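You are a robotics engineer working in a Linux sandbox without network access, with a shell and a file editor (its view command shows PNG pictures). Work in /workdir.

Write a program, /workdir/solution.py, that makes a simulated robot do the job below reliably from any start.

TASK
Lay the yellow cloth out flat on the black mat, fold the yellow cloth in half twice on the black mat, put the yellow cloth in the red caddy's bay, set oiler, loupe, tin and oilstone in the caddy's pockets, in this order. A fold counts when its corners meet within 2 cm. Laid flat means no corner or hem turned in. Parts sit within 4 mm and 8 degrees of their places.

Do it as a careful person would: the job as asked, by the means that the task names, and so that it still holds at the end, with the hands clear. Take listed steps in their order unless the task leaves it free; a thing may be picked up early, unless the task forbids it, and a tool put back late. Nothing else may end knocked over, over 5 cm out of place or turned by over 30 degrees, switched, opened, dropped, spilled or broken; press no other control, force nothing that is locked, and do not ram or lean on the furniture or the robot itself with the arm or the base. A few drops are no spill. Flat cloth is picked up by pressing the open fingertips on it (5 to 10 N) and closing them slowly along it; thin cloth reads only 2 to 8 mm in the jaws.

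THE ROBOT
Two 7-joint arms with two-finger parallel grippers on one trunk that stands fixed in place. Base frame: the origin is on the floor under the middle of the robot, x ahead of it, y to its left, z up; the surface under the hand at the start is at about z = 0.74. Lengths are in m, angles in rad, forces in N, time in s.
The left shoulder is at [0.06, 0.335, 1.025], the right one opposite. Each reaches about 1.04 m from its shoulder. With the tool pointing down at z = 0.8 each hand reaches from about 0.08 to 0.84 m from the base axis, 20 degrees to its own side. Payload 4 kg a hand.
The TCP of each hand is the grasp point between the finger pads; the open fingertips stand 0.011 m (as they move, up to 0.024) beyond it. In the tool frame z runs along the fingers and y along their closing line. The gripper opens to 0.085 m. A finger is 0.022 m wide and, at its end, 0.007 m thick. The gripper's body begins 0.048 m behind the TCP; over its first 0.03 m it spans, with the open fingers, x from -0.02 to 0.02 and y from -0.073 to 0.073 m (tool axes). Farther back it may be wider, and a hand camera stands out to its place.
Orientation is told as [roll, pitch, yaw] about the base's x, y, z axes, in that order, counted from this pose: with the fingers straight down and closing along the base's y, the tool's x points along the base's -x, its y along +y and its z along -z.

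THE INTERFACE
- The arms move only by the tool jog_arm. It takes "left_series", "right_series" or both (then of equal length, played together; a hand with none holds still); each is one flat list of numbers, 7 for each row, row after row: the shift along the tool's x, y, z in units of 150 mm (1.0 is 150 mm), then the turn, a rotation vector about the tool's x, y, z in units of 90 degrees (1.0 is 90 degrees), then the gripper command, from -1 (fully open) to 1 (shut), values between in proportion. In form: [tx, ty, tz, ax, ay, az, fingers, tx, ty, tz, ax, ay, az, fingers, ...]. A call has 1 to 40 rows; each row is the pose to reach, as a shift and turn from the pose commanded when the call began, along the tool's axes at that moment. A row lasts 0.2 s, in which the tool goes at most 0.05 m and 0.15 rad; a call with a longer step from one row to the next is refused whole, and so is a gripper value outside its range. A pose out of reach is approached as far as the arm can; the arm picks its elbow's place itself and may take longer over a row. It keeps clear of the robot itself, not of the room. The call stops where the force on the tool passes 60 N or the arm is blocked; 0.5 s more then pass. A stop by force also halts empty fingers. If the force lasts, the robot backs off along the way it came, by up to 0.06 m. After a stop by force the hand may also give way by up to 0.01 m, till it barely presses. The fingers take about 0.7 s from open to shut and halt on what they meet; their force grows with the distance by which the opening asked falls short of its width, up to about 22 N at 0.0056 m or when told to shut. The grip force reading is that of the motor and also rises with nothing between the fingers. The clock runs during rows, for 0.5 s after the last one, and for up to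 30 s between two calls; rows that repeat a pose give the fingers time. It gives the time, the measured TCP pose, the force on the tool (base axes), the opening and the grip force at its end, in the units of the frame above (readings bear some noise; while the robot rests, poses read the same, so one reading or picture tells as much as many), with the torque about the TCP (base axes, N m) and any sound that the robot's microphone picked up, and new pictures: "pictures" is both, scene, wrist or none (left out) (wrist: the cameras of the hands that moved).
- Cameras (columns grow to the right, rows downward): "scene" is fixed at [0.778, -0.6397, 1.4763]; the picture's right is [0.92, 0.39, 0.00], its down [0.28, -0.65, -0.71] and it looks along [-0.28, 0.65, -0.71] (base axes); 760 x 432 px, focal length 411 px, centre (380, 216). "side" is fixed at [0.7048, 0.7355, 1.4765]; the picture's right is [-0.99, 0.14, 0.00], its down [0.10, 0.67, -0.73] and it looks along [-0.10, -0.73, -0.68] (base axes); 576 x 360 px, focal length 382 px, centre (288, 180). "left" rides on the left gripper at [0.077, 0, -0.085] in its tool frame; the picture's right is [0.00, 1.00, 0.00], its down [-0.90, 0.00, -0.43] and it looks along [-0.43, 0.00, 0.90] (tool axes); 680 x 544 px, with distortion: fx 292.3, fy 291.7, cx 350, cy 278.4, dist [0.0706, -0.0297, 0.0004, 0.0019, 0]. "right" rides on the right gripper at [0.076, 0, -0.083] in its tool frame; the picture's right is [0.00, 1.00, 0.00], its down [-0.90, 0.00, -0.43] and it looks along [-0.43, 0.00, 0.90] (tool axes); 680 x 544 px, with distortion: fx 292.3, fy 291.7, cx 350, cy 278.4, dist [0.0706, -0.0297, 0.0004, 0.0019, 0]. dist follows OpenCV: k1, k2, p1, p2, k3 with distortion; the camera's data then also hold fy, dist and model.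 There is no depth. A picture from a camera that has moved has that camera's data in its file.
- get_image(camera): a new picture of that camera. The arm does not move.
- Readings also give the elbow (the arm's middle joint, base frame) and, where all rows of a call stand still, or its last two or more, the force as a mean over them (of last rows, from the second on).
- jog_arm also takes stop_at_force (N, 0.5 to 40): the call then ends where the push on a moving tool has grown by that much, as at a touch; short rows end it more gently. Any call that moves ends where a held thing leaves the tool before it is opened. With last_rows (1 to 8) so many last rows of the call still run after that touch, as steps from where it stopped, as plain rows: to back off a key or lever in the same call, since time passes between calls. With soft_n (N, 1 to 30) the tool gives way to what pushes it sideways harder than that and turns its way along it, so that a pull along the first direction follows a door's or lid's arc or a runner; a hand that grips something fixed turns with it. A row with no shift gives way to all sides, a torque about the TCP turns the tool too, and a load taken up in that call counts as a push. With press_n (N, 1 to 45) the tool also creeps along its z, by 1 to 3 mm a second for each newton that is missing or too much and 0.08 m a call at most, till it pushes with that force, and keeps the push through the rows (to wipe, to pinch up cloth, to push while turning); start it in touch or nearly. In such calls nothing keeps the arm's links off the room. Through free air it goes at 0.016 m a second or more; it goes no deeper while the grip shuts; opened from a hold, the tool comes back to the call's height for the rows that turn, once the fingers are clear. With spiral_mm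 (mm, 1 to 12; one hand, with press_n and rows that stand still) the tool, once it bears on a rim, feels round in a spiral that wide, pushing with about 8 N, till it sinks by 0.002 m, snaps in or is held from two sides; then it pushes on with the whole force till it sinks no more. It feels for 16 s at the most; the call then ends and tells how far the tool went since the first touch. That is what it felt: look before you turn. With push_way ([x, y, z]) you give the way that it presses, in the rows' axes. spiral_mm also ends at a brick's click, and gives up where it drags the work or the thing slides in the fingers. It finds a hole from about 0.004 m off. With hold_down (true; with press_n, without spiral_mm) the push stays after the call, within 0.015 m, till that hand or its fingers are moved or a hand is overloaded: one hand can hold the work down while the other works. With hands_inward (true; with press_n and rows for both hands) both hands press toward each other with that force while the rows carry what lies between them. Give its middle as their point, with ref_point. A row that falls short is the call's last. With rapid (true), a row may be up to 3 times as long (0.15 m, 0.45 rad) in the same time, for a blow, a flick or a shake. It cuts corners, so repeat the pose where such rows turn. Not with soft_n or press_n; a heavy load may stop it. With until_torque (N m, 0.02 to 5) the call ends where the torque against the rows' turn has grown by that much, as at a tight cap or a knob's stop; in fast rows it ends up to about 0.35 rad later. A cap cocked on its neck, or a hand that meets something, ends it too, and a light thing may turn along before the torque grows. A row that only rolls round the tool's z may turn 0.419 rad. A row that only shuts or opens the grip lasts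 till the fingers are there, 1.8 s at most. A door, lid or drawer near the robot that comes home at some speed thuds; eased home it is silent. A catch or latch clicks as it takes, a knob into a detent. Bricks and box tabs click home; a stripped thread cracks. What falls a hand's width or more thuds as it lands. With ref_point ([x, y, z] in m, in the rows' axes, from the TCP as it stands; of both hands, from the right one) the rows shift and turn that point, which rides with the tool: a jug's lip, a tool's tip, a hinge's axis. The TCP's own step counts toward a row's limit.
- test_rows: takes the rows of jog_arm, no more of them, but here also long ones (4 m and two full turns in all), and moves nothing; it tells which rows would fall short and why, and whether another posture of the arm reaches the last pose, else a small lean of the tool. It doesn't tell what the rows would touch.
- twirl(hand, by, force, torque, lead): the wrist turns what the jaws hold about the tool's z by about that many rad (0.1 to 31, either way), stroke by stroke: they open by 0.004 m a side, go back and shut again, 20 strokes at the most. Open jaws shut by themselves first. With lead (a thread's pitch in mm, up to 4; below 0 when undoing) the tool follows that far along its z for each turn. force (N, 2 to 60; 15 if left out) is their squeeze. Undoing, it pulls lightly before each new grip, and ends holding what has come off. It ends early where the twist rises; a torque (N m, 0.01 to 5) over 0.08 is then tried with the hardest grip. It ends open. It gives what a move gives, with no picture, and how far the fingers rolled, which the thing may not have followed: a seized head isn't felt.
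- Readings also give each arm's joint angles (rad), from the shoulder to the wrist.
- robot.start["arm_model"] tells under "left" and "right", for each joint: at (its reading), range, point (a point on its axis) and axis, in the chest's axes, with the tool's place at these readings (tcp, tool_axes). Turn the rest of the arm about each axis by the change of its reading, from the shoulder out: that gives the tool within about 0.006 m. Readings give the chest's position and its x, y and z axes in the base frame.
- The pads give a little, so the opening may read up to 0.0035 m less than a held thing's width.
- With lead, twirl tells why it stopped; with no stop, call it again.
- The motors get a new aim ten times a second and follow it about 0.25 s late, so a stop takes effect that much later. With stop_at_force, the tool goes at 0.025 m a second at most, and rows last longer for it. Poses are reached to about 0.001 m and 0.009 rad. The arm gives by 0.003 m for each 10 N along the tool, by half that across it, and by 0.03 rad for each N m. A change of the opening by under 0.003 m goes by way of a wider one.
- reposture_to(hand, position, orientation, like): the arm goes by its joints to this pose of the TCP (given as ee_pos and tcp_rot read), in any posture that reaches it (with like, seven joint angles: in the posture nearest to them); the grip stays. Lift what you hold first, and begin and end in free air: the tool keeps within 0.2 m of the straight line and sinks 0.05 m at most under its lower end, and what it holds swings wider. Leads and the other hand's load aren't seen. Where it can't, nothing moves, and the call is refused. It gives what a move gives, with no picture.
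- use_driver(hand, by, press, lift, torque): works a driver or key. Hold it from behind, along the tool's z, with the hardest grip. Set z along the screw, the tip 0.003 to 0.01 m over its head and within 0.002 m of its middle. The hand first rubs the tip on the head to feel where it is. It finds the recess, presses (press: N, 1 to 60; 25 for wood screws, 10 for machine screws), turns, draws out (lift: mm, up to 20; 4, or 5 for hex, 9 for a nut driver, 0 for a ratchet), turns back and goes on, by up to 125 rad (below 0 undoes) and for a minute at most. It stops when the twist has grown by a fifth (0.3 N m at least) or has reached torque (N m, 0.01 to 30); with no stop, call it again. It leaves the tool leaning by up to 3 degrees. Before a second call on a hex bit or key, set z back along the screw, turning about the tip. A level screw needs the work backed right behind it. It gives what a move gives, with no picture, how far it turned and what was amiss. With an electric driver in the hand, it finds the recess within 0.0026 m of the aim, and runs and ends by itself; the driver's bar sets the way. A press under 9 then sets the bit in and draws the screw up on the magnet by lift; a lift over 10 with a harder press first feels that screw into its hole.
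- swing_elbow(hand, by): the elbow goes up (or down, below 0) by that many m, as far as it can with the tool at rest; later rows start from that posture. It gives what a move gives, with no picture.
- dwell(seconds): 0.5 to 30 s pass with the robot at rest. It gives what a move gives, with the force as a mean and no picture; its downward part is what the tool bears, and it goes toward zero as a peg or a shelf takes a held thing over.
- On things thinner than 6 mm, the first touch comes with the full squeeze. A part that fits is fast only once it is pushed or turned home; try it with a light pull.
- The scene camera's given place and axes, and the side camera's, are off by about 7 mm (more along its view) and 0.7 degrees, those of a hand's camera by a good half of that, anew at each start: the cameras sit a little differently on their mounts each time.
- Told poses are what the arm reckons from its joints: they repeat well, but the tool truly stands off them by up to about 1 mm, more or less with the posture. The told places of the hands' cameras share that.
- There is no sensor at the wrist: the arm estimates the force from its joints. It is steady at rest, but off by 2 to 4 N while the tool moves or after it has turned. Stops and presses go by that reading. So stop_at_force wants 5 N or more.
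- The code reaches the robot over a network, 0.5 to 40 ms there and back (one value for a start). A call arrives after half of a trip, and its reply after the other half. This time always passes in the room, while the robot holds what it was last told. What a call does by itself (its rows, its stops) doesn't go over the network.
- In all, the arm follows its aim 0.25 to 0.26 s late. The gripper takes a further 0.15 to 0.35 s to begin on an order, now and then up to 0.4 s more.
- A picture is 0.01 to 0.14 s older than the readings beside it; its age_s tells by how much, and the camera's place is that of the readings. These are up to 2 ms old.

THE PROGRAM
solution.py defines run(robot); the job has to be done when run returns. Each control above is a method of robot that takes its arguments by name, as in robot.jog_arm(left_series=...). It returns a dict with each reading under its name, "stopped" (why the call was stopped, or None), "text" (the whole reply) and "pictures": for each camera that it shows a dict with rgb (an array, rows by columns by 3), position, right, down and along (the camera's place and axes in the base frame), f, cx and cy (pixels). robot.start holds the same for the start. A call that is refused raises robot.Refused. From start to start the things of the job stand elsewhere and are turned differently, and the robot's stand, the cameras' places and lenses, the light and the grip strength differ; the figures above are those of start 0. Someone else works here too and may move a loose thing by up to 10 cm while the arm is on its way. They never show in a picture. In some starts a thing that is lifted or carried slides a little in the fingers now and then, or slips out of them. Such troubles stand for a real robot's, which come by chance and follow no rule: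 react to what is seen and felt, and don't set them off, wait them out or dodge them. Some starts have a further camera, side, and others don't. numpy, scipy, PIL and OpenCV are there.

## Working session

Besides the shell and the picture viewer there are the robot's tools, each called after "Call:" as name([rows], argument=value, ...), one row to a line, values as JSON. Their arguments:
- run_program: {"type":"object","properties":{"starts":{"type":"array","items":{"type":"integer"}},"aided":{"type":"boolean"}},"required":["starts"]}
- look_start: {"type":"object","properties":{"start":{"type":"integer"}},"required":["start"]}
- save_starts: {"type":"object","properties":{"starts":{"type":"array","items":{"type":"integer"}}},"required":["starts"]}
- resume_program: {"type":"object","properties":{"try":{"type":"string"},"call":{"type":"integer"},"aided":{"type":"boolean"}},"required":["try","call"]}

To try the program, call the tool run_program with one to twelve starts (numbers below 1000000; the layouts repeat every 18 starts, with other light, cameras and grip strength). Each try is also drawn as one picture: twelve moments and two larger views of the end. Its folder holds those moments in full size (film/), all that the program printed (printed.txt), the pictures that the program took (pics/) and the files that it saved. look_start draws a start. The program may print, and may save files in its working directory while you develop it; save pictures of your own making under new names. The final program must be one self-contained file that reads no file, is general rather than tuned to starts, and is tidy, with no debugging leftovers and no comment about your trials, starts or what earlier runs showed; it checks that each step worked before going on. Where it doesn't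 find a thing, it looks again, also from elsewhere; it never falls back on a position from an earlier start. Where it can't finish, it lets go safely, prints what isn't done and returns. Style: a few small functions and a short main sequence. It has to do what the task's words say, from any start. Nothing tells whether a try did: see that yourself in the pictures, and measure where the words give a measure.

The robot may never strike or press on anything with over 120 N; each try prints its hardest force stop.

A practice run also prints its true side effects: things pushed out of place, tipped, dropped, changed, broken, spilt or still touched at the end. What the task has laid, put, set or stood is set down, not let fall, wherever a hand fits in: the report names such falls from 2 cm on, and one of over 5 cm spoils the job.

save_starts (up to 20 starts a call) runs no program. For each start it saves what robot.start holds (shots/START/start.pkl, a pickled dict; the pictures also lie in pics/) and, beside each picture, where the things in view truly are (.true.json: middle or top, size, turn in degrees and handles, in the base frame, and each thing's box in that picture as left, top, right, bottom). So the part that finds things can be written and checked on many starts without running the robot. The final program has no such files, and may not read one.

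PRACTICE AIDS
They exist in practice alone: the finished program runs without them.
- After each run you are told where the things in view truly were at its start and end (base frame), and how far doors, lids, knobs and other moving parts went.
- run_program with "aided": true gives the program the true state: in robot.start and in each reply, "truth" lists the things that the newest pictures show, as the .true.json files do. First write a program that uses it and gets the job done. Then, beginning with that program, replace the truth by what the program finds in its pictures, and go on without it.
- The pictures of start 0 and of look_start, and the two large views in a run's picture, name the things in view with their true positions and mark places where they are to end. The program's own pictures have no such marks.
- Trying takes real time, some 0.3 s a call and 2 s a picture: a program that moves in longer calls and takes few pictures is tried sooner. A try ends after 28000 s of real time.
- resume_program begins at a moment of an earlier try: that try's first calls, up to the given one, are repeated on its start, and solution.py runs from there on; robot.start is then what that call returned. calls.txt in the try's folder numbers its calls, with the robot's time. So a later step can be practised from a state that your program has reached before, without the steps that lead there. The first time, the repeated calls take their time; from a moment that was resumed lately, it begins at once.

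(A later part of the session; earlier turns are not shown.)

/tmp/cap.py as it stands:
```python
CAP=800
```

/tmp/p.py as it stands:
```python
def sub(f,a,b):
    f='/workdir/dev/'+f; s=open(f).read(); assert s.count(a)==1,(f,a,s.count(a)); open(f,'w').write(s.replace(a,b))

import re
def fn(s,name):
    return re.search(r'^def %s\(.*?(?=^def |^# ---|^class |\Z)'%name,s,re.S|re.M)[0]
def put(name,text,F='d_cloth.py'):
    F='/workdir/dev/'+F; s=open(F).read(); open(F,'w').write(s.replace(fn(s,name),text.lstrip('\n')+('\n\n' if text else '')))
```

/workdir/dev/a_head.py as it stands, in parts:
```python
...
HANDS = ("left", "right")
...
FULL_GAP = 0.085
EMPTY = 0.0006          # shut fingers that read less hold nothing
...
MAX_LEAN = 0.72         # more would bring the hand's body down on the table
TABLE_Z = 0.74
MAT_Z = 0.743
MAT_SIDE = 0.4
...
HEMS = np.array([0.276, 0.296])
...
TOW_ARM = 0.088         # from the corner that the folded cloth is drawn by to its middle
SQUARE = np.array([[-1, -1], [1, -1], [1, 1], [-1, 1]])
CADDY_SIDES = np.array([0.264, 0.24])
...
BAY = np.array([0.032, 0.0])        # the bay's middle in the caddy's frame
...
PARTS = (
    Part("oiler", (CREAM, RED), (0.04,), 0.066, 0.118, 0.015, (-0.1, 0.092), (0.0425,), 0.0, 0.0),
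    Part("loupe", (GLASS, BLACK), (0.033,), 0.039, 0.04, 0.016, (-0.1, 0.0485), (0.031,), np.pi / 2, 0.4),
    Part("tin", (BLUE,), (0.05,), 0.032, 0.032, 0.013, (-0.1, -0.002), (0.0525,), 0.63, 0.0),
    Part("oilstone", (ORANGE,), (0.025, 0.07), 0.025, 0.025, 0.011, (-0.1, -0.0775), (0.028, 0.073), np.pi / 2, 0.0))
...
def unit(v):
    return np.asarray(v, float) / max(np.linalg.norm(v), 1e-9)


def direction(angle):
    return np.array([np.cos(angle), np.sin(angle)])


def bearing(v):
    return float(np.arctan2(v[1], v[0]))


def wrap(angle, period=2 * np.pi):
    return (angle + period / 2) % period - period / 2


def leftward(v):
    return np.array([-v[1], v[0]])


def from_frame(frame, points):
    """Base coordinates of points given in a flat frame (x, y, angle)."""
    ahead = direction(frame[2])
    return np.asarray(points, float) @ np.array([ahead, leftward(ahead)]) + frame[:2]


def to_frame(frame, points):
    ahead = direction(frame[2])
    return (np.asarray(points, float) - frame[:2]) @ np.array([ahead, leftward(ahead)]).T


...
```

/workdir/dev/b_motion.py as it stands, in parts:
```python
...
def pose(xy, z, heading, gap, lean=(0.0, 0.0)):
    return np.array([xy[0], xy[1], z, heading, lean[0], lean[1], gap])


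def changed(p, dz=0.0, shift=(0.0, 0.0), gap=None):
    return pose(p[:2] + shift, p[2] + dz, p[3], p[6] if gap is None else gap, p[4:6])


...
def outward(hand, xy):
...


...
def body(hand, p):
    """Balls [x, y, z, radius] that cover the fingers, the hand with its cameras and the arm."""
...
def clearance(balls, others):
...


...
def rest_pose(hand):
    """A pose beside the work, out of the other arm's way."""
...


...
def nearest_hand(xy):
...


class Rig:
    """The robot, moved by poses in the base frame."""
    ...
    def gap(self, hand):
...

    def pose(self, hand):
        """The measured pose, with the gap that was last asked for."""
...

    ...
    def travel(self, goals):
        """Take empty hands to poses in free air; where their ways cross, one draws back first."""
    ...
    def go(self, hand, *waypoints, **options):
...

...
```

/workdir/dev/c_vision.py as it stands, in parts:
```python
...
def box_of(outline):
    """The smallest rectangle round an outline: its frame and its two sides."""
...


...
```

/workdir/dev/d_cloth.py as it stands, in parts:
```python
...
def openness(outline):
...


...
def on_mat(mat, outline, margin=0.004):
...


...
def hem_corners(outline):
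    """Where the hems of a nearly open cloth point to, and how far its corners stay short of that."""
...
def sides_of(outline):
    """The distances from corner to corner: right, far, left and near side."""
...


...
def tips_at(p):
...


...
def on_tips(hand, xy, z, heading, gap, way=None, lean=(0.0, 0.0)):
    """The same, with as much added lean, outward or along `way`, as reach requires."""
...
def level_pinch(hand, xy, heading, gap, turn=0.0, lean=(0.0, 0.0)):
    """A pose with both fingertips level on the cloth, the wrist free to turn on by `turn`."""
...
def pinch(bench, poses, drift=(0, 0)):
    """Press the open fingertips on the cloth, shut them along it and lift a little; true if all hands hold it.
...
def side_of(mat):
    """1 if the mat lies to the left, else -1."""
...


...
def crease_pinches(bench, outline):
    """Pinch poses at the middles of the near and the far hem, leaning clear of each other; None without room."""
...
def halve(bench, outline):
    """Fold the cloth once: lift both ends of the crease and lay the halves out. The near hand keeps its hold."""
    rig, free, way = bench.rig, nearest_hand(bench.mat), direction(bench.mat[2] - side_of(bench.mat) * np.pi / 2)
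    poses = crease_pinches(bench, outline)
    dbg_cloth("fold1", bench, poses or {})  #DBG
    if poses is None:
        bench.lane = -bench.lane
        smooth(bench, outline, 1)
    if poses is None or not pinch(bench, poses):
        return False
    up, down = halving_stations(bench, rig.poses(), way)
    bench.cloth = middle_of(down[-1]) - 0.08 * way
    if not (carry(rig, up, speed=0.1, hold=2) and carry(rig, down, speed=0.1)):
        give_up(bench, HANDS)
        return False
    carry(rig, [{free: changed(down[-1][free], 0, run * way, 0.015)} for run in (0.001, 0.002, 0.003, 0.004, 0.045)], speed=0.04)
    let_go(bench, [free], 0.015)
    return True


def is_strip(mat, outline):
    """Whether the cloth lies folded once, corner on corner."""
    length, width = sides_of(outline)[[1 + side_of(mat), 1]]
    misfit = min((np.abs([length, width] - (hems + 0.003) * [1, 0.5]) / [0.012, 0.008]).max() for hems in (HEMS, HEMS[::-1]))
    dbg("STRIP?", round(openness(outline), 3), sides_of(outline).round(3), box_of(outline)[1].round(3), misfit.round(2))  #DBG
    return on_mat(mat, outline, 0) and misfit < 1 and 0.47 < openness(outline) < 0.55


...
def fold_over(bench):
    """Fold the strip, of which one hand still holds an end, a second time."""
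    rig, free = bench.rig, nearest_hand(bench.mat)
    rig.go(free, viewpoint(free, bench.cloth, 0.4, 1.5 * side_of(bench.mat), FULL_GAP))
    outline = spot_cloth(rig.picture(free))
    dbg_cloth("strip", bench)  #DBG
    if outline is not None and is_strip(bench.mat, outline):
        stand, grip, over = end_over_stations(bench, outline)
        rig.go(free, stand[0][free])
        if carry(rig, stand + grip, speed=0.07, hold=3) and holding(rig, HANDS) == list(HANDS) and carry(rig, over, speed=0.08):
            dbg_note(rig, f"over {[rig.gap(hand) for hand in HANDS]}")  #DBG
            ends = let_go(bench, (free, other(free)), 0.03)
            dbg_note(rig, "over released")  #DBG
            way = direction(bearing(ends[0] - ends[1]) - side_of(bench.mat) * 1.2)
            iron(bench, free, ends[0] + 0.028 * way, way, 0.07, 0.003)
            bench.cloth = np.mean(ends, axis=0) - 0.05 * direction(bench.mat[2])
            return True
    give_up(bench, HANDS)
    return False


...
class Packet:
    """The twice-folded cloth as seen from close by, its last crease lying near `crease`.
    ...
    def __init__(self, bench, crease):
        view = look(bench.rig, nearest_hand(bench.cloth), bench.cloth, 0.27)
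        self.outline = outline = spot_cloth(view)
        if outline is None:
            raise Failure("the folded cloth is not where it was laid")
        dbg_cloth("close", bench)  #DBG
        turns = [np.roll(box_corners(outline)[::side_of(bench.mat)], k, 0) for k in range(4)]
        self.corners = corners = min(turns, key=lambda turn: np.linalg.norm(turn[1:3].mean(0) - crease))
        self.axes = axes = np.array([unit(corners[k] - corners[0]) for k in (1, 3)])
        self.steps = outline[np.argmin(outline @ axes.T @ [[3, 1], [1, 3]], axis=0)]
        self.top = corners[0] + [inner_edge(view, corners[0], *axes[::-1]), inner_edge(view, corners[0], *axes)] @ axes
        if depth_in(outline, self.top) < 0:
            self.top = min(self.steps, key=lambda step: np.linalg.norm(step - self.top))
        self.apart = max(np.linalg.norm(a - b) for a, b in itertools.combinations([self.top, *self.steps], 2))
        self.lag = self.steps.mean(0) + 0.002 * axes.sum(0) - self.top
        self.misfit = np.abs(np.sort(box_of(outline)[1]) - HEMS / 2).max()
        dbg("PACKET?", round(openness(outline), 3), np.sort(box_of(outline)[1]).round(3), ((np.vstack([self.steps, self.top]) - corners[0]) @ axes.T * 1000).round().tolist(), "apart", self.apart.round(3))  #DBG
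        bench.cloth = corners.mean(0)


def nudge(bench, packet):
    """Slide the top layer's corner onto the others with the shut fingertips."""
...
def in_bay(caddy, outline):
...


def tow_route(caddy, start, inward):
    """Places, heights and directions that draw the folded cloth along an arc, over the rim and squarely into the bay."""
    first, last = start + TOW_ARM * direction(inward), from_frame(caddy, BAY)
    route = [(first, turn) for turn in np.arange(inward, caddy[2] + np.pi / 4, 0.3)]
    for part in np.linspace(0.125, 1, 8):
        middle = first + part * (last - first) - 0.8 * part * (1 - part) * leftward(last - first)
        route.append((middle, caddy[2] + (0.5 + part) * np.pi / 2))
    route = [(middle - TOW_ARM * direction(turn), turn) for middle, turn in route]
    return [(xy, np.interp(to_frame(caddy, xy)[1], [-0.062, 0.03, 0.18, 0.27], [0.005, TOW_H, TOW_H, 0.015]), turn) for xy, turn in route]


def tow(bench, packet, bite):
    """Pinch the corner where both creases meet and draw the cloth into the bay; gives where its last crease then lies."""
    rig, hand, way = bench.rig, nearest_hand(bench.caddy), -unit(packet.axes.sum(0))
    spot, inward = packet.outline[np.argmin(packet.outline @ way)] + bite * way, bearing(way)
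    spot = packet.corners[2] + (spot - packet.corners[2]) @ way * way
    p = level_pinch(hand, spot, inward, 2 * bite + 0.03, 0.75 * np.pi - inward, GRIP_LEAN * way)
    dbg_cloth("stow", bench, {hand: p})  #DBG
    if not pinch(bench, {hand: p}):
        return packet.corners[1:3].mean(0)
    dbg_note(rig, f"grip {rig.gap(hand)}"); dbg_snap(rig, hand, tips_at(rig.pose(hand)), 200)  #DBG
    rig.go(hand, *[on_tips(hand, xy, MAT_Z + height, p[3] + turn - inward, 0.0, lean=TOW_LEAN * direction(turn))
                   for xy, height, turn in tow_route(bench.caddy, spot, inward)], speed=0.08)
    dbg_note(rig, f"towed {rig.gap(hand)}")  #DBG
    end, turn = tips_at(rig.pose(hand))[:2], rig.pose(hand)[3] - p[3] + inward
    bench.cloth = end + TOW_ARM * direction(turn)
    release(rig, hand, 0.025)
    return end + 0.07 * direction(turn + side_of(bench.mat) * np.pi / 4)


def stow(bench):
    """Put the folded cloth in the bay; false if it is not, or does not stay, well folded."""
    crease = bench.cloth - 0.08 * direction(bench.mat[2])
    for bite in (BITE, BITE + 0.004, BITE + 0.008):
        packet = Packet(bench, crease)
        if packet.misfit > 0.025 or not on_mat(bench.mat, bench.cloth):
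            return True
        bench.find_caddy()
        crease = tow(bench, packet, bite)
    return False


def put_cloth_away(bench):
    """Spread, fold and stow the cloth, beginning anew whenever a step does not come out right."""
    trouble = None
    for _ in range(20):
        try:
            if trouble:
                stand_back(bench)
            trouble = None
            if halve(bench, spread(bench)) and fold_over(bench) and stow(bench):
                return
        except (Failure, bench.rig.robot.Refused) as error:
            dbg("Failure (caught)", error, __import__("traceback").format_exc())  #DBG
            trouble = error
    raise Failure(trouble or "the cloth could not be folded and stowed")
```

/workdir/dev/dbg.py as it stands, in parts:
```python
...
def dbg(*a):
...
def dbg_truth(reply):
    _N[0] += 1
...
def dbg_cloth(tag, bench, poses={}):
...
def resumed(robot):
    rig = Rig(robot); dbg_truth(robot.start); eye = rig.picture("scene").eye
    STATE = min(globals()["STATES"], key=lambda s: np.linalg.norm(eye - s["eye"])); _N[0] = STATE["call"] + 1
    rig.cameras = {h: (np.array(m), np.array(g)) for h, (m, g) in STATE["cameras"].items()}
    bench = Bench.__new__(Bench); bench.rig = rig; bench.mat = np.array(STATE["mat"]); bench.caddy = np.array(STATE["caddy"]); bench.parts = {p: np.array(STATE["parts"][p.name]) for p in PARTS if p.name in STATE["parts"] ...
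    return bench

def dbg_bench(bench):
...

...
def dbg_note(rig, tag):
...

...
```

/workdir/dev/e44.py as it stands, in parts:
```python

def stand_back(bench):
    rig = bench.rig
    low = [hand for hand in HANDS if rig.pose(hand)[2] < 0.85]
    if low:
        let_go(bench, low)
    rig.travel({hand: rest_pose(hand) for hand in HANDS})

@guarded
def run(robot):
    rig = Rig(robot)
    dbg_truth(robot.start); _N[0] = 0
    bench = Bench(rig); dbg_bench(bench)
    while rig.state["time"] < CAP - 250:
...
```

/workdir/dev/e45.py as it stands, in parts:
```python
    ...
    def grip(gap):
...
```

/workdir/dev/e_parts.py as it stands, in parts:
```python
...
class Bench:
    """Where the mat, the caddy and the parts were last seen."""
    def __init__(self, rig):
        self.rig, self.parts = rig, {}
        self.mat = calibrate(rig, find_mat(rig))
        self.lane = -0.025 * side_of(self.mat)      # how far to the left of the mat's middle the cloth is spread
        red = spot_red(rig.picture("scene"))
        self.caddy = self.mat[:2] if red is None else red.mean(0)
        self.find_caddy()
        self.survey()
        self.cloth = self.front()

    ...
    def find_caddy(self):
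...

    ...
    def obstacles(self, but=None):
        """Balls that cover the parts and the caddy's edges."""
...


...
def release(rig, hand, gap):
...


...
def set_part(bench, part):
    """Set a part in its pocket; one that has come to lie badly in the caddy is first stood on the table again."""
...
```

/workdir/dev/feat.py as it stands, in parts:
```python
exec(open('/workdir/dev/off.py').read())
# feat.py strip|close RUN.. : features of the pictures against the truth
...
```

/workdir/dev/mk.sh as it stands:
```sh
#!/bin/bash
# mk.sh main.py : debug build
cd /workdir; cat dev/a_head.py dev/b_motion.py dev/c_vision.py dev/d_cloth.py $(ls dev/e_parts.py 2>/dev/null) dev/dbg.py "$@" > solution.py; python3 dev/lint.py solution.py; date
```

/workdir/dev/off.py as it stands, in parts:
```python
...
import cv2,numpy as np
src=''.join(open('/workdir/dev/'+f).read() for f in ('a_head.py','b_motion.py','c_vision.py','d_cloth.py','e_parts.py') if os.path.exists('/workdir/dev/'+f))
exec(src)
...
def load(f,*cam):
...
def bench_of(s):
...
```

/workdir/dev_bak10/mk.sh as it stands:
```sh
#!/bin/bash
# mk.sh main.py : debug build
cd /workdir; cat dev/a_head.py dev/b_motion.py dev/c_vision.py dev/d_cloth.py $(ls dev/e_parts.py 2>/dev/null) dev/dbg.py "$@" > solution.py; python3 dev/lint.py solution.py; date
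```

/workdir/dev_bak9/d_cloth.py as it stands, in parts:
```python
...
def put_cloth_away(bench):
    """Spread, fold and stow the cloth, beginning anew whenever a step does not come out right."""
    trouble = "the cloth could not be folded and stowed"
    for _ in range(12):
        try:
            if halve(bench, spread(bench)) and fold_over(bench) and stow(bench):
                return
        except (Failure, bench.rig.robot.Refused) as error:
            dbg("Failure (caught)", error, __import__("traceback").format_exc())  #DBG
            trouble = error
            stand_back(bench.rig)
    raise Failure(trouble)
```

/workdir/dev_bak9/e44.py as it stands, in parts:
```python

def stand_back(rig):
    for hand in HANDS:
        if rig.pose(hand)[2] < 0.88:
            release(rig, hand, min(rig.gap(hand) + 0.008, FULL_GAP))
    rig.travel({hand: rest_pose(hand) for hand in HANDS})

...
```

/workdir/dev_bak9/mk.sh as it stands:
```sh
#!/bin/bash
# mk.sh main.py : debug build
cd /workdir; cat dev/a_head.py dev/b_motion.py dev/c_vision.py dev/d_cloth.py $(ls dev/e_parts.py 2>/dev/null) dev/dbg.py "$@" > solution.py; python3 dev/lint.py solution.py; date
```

```bash
cd /workdir; python3 - <<'E'
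exec(open('/tmp/p.py').read())
put('tow_route','''
def tow_route(caddy, start, inward):
    """Places, heights and directions that draw the folded cloth along an arc, over the rim and squarely into the bay."""
    first, last = start + TOW_ARM * direction(inward), from_frame(caddy, BAY - [0.008, 0])
    route = [(first, turn) for turn in np.arange(inward, caddy[2] + np.pi / 4, 0.3)]
    bend = min(caddy[2] + TOW_END - inward, TOW_END - np.pi / 4)
    for part in np.linspace(0.1, 1, 10):
        middle = first + part * (last - first) - bend / 2 * part * (1 - part) * leftward(last - first)
        route.append((middle, caddy[2] + TOW_END - (1 - part) * bend))
    route = [(middle - TOW_ARM * direction(turn), turn) for middle, turn in route]
    return [(xy, min(np.interp(to_frame(caddy, xy)[1], [0.12, 0.3], [TOW_H, 0.03]), 0.005 + 0.7 * np.linalg.norm(xy - route[-1][0])), turn)
            for xy, turn in route]
''')
put('tow','''
def tow(bench, packet, bite):
    """Pinch the corner where both creases meet and draw the cloth into the bay; gives where its last crease then lies."""
    rig, hand, way = bench.rig, nearest_hand(bench.caddy), -unit(packet.axes.sum(0))
    spot = packet.corners[2] + (np.min((packet.outline - packet.corners[2]) @ way) + bite) * way
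    inward = 1 + wrap(bearing(way) - 1)
    p = level_pinch(hand, spot, inward, 2 * bite + 0.03, bench.caddy[2] + TOW_END - inward, 0.2 * way)
    dbg_cloth("stow", bench, {hand: p})  #DBG
    if not pinch(bench, {hand: p}):
        return packet.corners[1:3].mean(0)
    dbg_note(rig, f"grip {rig.gap(hand)}")  #DBG
    rig.go(hand, *[on_tips(hand, xy, MAT_Z + height, p[3] + turn - inward, 0.0, lean=0.2 * direction(turn))
                   for xy, height, turn in tow_route(bench.caddy, spot, inward)], speed=0.08)
    end, turn = tips_at(rig.pose(hand))[:2], rig.pose(hand)[3] - p[3] + inward
    bench.cloth = end + TOW_ARM * direction(turn)
    release(rig, hand, 0.025)
    return end + 0.07 * direction(turn + side_of(bench.mat) * np.pi / 4)
''')
put('stow','''
def stow(bench):
    """Put the folded cloth in the bay; false if it is not, or does not stay, well folded."""
    crease = bench.cloth - 0.08 * direction(bench.mat[2])
    for bite in (0.003, 0.007, 0.011, 0.005, 0.009):
        bench.find_caddy()
        packet = Packet(bench, crease)
        for _ in range(2):
            if 0.014 < packet.apart < 0.03 and np.linalg.norm(packet.lag) > 0.007:
                nudge(bench, packet)
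                packet = Packet(bench, crease)
        if not packet.neat or in_bay(bench.caddy, packet.outline):
            return packet.neat
        crease = tow(bench, packet, bite)
    return False
''')
put('is_strip','''
def is_strip(bench, outline):
    """Whether the cloth lies folded once, corner on corner."""
    side = side_of(bench.mat)
    misfit = np.abs(sides_of(outline)[[1 + side, 1]] - bench.hems * [1, 0.5] - 0.001).max()
    lack = hem_corners(outline)[1][1 + (side > 0)]
    dbg("STRIP?", round(openness(outline), 3), sides_of(outline).round(3), f"{misfit * 1000:.0f}/{lack * 1000:.0f}")  #DBG
    return on_mat(bench.mat, outline, 0) and misfit < 0.008 and lack < 0.0095 and 0.48 < openness(outline) < 0.54
''')
sub('d_cloth.py','is_strip(bench.mat, outline)','is_strip(bench, outline)')
sub('d_cloth.py','''    poses = crease_pinches(bench, outline)
''','''    bench.hems = HEMS if sides_of(outline) @ [1, -1, 1, -1] < 0 else HEMS[::-1]
    poses = crease_pinches(bench, outline)
''')
sub('d_cloth.py','''        self.misfit = np.abs(np.sort(box_of(outline)[1]) - HEMS / 2).max()
''','''        self.neat = self.apart < APART and np.abs(np.ptp(outline @ axes.T, axis=0) - bench.hems / 2 - 0.005).max() < 0.012
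''')
sub('d_cloth.py','np.sort(box_of(outline)[1]).round(3), ((np.vstack','(np.ptp(outline @ axes.T, axis=0) - bench.hems / 2).round(3), ((np.vstack')
sub('e_parts.py','''        self.rig, self.parts = rig, {}
''','''        self.rig, self.parts = rig, {}
        self.hems = HEMS                            # the flat cloth's sides, along and across its first crease
''')
sub('dbg.py','bench.rig = rig; ','bench.rig = rig; bench.hems = HEMS; bench.lane = -0.025; ')
sub('a_head.py','''SQUARE = np''','''TOW_END = 2.48          # the direction of that in the bay
TOW_H = 0.09
APART = 0.0175
SQUARE = np''')
sub('d_cloth.py','''def put_cloth_away(bench):''','''def stand_back(bench):
    """Set down whatever is still held and take the hands clear."""
    rig = bench.rig
    for hand in HANDS:
        if rig.grip[hand] == 0 and rig.gap(hand) > EMPTY:
            rig.go(hand, changed(rig.pose(hand), MAT_Z + 0.012 - tips_at(rig.pose(hand))[2]), stop_at_force=6)
        if rig.pose(hand)[2] < 0.88:
            release(rig, hand, np.clip(rig.gap(hand) + 0.008, 0.03, FULL_GAP))
    rig.travel({hand: rest_pose(hand) for hand in HANDS})


def put_cloth_away(bench):''')
E
cat > dev/f_main.py <<'E'


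# ---------------------------------------------------------------- the job

@guarded  #DBG
def run(robot):
    rig = Rig(robot)
    dbg_truth(robot.start); _N[0] = 0  #DBG
    undone = ["cloth"] + [part.name for part in PARTS]
    try:
        bench = Bench(rig)
        dbg_bench(bench)  #DBG
        put_cloth_away(bench)
        undone.remove("cloth")
        dbg("DONE", "OK")  #DBG
        for part in PARTS:
            set_part(bench, part)
            undone.remove(part.name)
            dbg("DONE", part.name[:4])  #DBG
    except (Failure, robot.Refused) as error:
        dbg("Failure", error, __import__("traceback").format_exc())  #DBG
        print(f"Stopped: {error}. Not put away: {', '.join(undone)}.")
    try:
        stand_back(rig)
    except (Failure, robot.Refused) as error:
        print(f"The hands could not be taken back: {error}.")
E
python3 - <<'E'
exec(open('/tmp/p.py').read())
sub('d_cloth.py','''def stand_back(bench):
    """Set down whatever is still held and take the hands clear."""
    rig = bench.rig
''','''def stand_back(rig):
    """Set down whatever is still held and take the hands clear."""
''')
sub('d_cloth.py','stand_back(bench)','stand_back(bench.rig)')
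E
cat > /tmp/t.py <<'E'
exec(open('/workdir/dev/off.py').read())
np.set_printoptions(precision=2,suppress=True,linewidth=200)
for s in (0,6,8,10,12):
    b=bench_of(s); sd=side_of(b.mat); hand=nearest_hand(b.caddy)
    for di in (-0.15,0.15):
        inward=sd*np.pi/4+di; way=direction(inward); spot=b.mat[:2]+[-0.035,-0.06*sd]
        p=level_pinch(hand,spot,inward,0.036,TOW_END-inward,0.2*way)
        R=[on_tips(hand, xy, MAT_Z + h, p[3] + t - inward, 0.0, lean=0.2 * direction(t)) for xy,h,t in tow_route(b.caddy,spot,inward)]
        print(s,hand,p[3:6],'twist',np.array([p[3]-outward(hand,p),R[-1][3]-outward(hand,R[-1])]),'maxlean %.2f'%max(np.linalg.norm(q[4:6]) for q in R),'clear',np.array([clearance(body(hand,q),b.obstacles()) for q in [p]+R+[changed(R[-1],gap=0.025)]])[[0,3,5,7,-4,-3,-2,-1]]*100)
    if s in(8,12): print([(tuple(((xy-b.mat[:2])*1000).astype(int).tolist()),int(h*1000)) for xy,h,t in tow_route(b.caddy,spot,inward)])
E
python3 /tmp/t.py
```

```text
0 right [0.64 0.19 0.14] twist [-0.01  2.33] maxlean 0.28 clear [11.5   7.82  6.76  7.06  8.22  5.99  1.36  0.88]
0 right [0.94 0.14 0.19] twist [0.29 2.33] maxlean 0.28 clear [10.5   6.65  6.67  8.15  8.31  5.98  1.36  0.88]
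6 right [0.64 0.27 0.2 ] twist [-0.06  2.27] maxlean 0.32 clear [10.42  7.82  6.76  7.06  8.21  6.03  1.38  0.94]
6 right [0.94 0.2  0.27] twist [0.24 2.27] maxlean 0.31 clear [9.43 6.65 6.67 8.14 8.27 6.05 1.38 0.94]
8 right [0.64 0.16 0.12] twist [0.13 2.52] maxlean 0.20 clear [11.7   7.82  6.76  7.06  8.41  5.74  1.12  0.49]
8 right [0.94 0.12 0.16] twist [0.43 2.52] maxlean 0.20 clear [10.93  6.65  6.67  8.2   8.51  5.74  1.12  0.49]
[((-45, -106), 47), ((-48, -150), 61), ((-46, -191), 75), ((-37, -230), 88), ((-23, -266), 90), ((-3, -299), 90), ((21, -330), 90), ((51, -358), 66), ((85, -385), 36), ((123, -409), 5)]
10 right [0.64 0.16 0.12] twist [0.16 2.52] maxlean 0.25 clear [11.7   7.82  6.76  7.06  8.23  5.96  1.38  0.83]
10 right [0.94 0.12 0.16] twist [0.46 2.52] maxlean 0.25 clear [10.93  6.65  6.67  8.16  8.32  5.96  1.38  0.83]
12 right [-0.94  0.12 -0.16] twist [-1.    3.01] maxlean 0.42 clear [23.82 21.83 16.27 10.66  7.82  6.39  1.64  0.97]
12 right [-0.64  0.16 -0.12] twist [-0.7   3.01] maxlean 0.42 clear [24.52 20.31 14.98  8.59  8.01  6.38  1.64  0.97]
[((-35, 60), 30), ((-47, 36), 30), ((-52, 10), 30), ((-49, -15), 30), ((-38, -39), 30), ((-40, -101), 45), ((-47, -146), 60), ((-47, -188), 74), ((-40, -228), 87), ((-26, -265), 90), ((-6, -299), 90), ((18, -330), 90), ((48, -358), 67), ((83, -385), 37), ((123, -409), 5)]
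```

```bash
cd /workdir; python3 -c "
import pickle
s=pickle.load(open('shots/12/start.pkl','rb')); m=s['arm_model']['right']
print([j['range'] for j in m['joints']] if 'joints' in m else m)
" | cut -c1-600; echo CAP=1150 >/tmp/cap.py; dev/mk.sh /tmp/cap.py dev/f_main.py; cat dev/sum.py
```

```text
{'at': [-0.16546, 0.31573, 0.57561, 1.38649, -0.17069, 1.48772, -2.4096], 'range': [[-3.05433, 3.05433], [-2.19911, 2.19911], [-3.05433, 3.05433], [0.03491, 2.53073], [-3.05433, 3.05433], [-2.04204, 2.04204], [-3.05433, 3.05433]], 'point': [[0.06, -0.33, -0.1284], [0.0591, -0.3353, 0.0], [0.1225, -0.3524, 0.2], [0.1911, -0.3584, 0.3989], [0.3497, -0.4925, 0.3807], [0.4283, -0.563, 0.372], [0.4286, -0.563, 0.2046]], 'axis': [[0.0, 0.0, 1.0], [0.1648, 0.9863, 0.0], [-0.3063, 0.0512, -0.9505], [0.6486, 0.7422, -0.1691], [-0.7411, 0.6663, 0.0819], [0.6686, 0.7436, 0.0002], [-0.0009, 0.0005, 1.0]],
unused: ['resumed', 'dbg_snap', 'CAP']
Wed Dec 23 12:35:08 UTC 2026
import sys,glob,re,numpy as np
# sum.py RUN : one line of events per start
for d in sorted(glob.glob(f'/workdir/runs/{sys.argv[1]}_start*'),key=lambda d:int(d.split('start')[1])):
    out=[];t=0
    for l in open(d+'/log.txt'):
        m=re.match(r'  #\d+ t=([\d.]+)',l)
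        if m:
            t=int(float(m[1]))
            if 'Force stop' in l or 'blocked' in l: out.append('FORCE'+l.split()[0])
            if 'left the tool' in l and 'press_n' not in l: out.append('~')
            if 'thud' in l: out.append('THUD'+l.split()[0])
            if 'MISS' in l and 'left the tool' not in l: out.append('miss'+l.split()[0])
        elif l.startswith('CLOTH'):
            tag=l.split()[1]; m=re.search(r'(\[\[.*?\]\]) ([\d.]+)',l); K=np.array(eval(m[1]))
            s=f"{tag[:5] if tag in('fold1','strip','stow','end') else tag[0]}{int(float(m[2])*100)}"
            if tag in('stow','end') and K.size: D=K[:,None]-K; s=f"{tag}<{np.linalg.norm(D[...,:2],axis=2).max()*1000:.0f}/{np.linalg.norm(D,axis=2).max()*1000:.0f}>"
            if tag=='strip' and K.size: D=np.sort(np.linalg.norm((K[:,None]-K)[...,:2],axis=2),1)[:,1]; s=f"strip<{D.max()*1000:.0f}>"
            out.append(s+(f"@{t}" if tag in('fold1','end') else ''))
        elif l.startswith('PINCH'): out.append('X')
        elif l.startswith('SLIP'): out.append('GIVEUP' if 'give' in l else 'SLIP')
        elif l.startswith('UNWIND'): out.append('UNWIND')
        elif l.startswith('POCKET'): out.append('p')
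        elif l.startswith('DONE'): out.append(l.split()[1])
        elif l.startswith(('Failure','TimeoutError')) or re.match(r'\w*Error',l): out.append(l.strip()[:70])
    print(d.split('/')[-1][4:],' '.join(out),f"@{t}")
```

```bash
cd /workdir; python3 - <<'E'
exec(open('/tmp/p.py').read())
sub('d_cloth.py','''    rig.go(hand, *[on_tips(hand, xy, MAT_Z + height, p[3] + turn - inward, 0.0, lean=0.2 * direction(turn))
                   for xy, height, turn in tow_route(bench.caddy, spot, inward)], speed=0.08)
''','''    route = [on_tips(hand, xy, MAT_Z + height, min(p[3] + turn - inward, outward(hand, xy) + MAX_TWIST), 0.0, lean=0.2 * direction(turn))
             for xy, height, turn in tow_route(bench.caddy, spot, inward)]
    rig.go(hand, *route, speed=0.08)
''')
sub('a_head.py','TABLE_Z = 0.74\n','MAX_TWIST = 2.7         # how far the wrist is turned from the middle of its range\nTABLE_Z = 0.74\n')
s=open('dev/sum.py').read().replace("tag in('stow','end') and K.size","tag in('close','end') and K.size").replace('s=f"{tag}<{np','s=f"c<{np'); open('dev/sum.py','w').write(s)
E
dev/mk.sh /tmp/cap.py dev/f_main.py
```

```text
unused: ['resumed', 'dbg_snap', 'CAP']
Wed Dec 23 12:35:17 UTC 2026
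```

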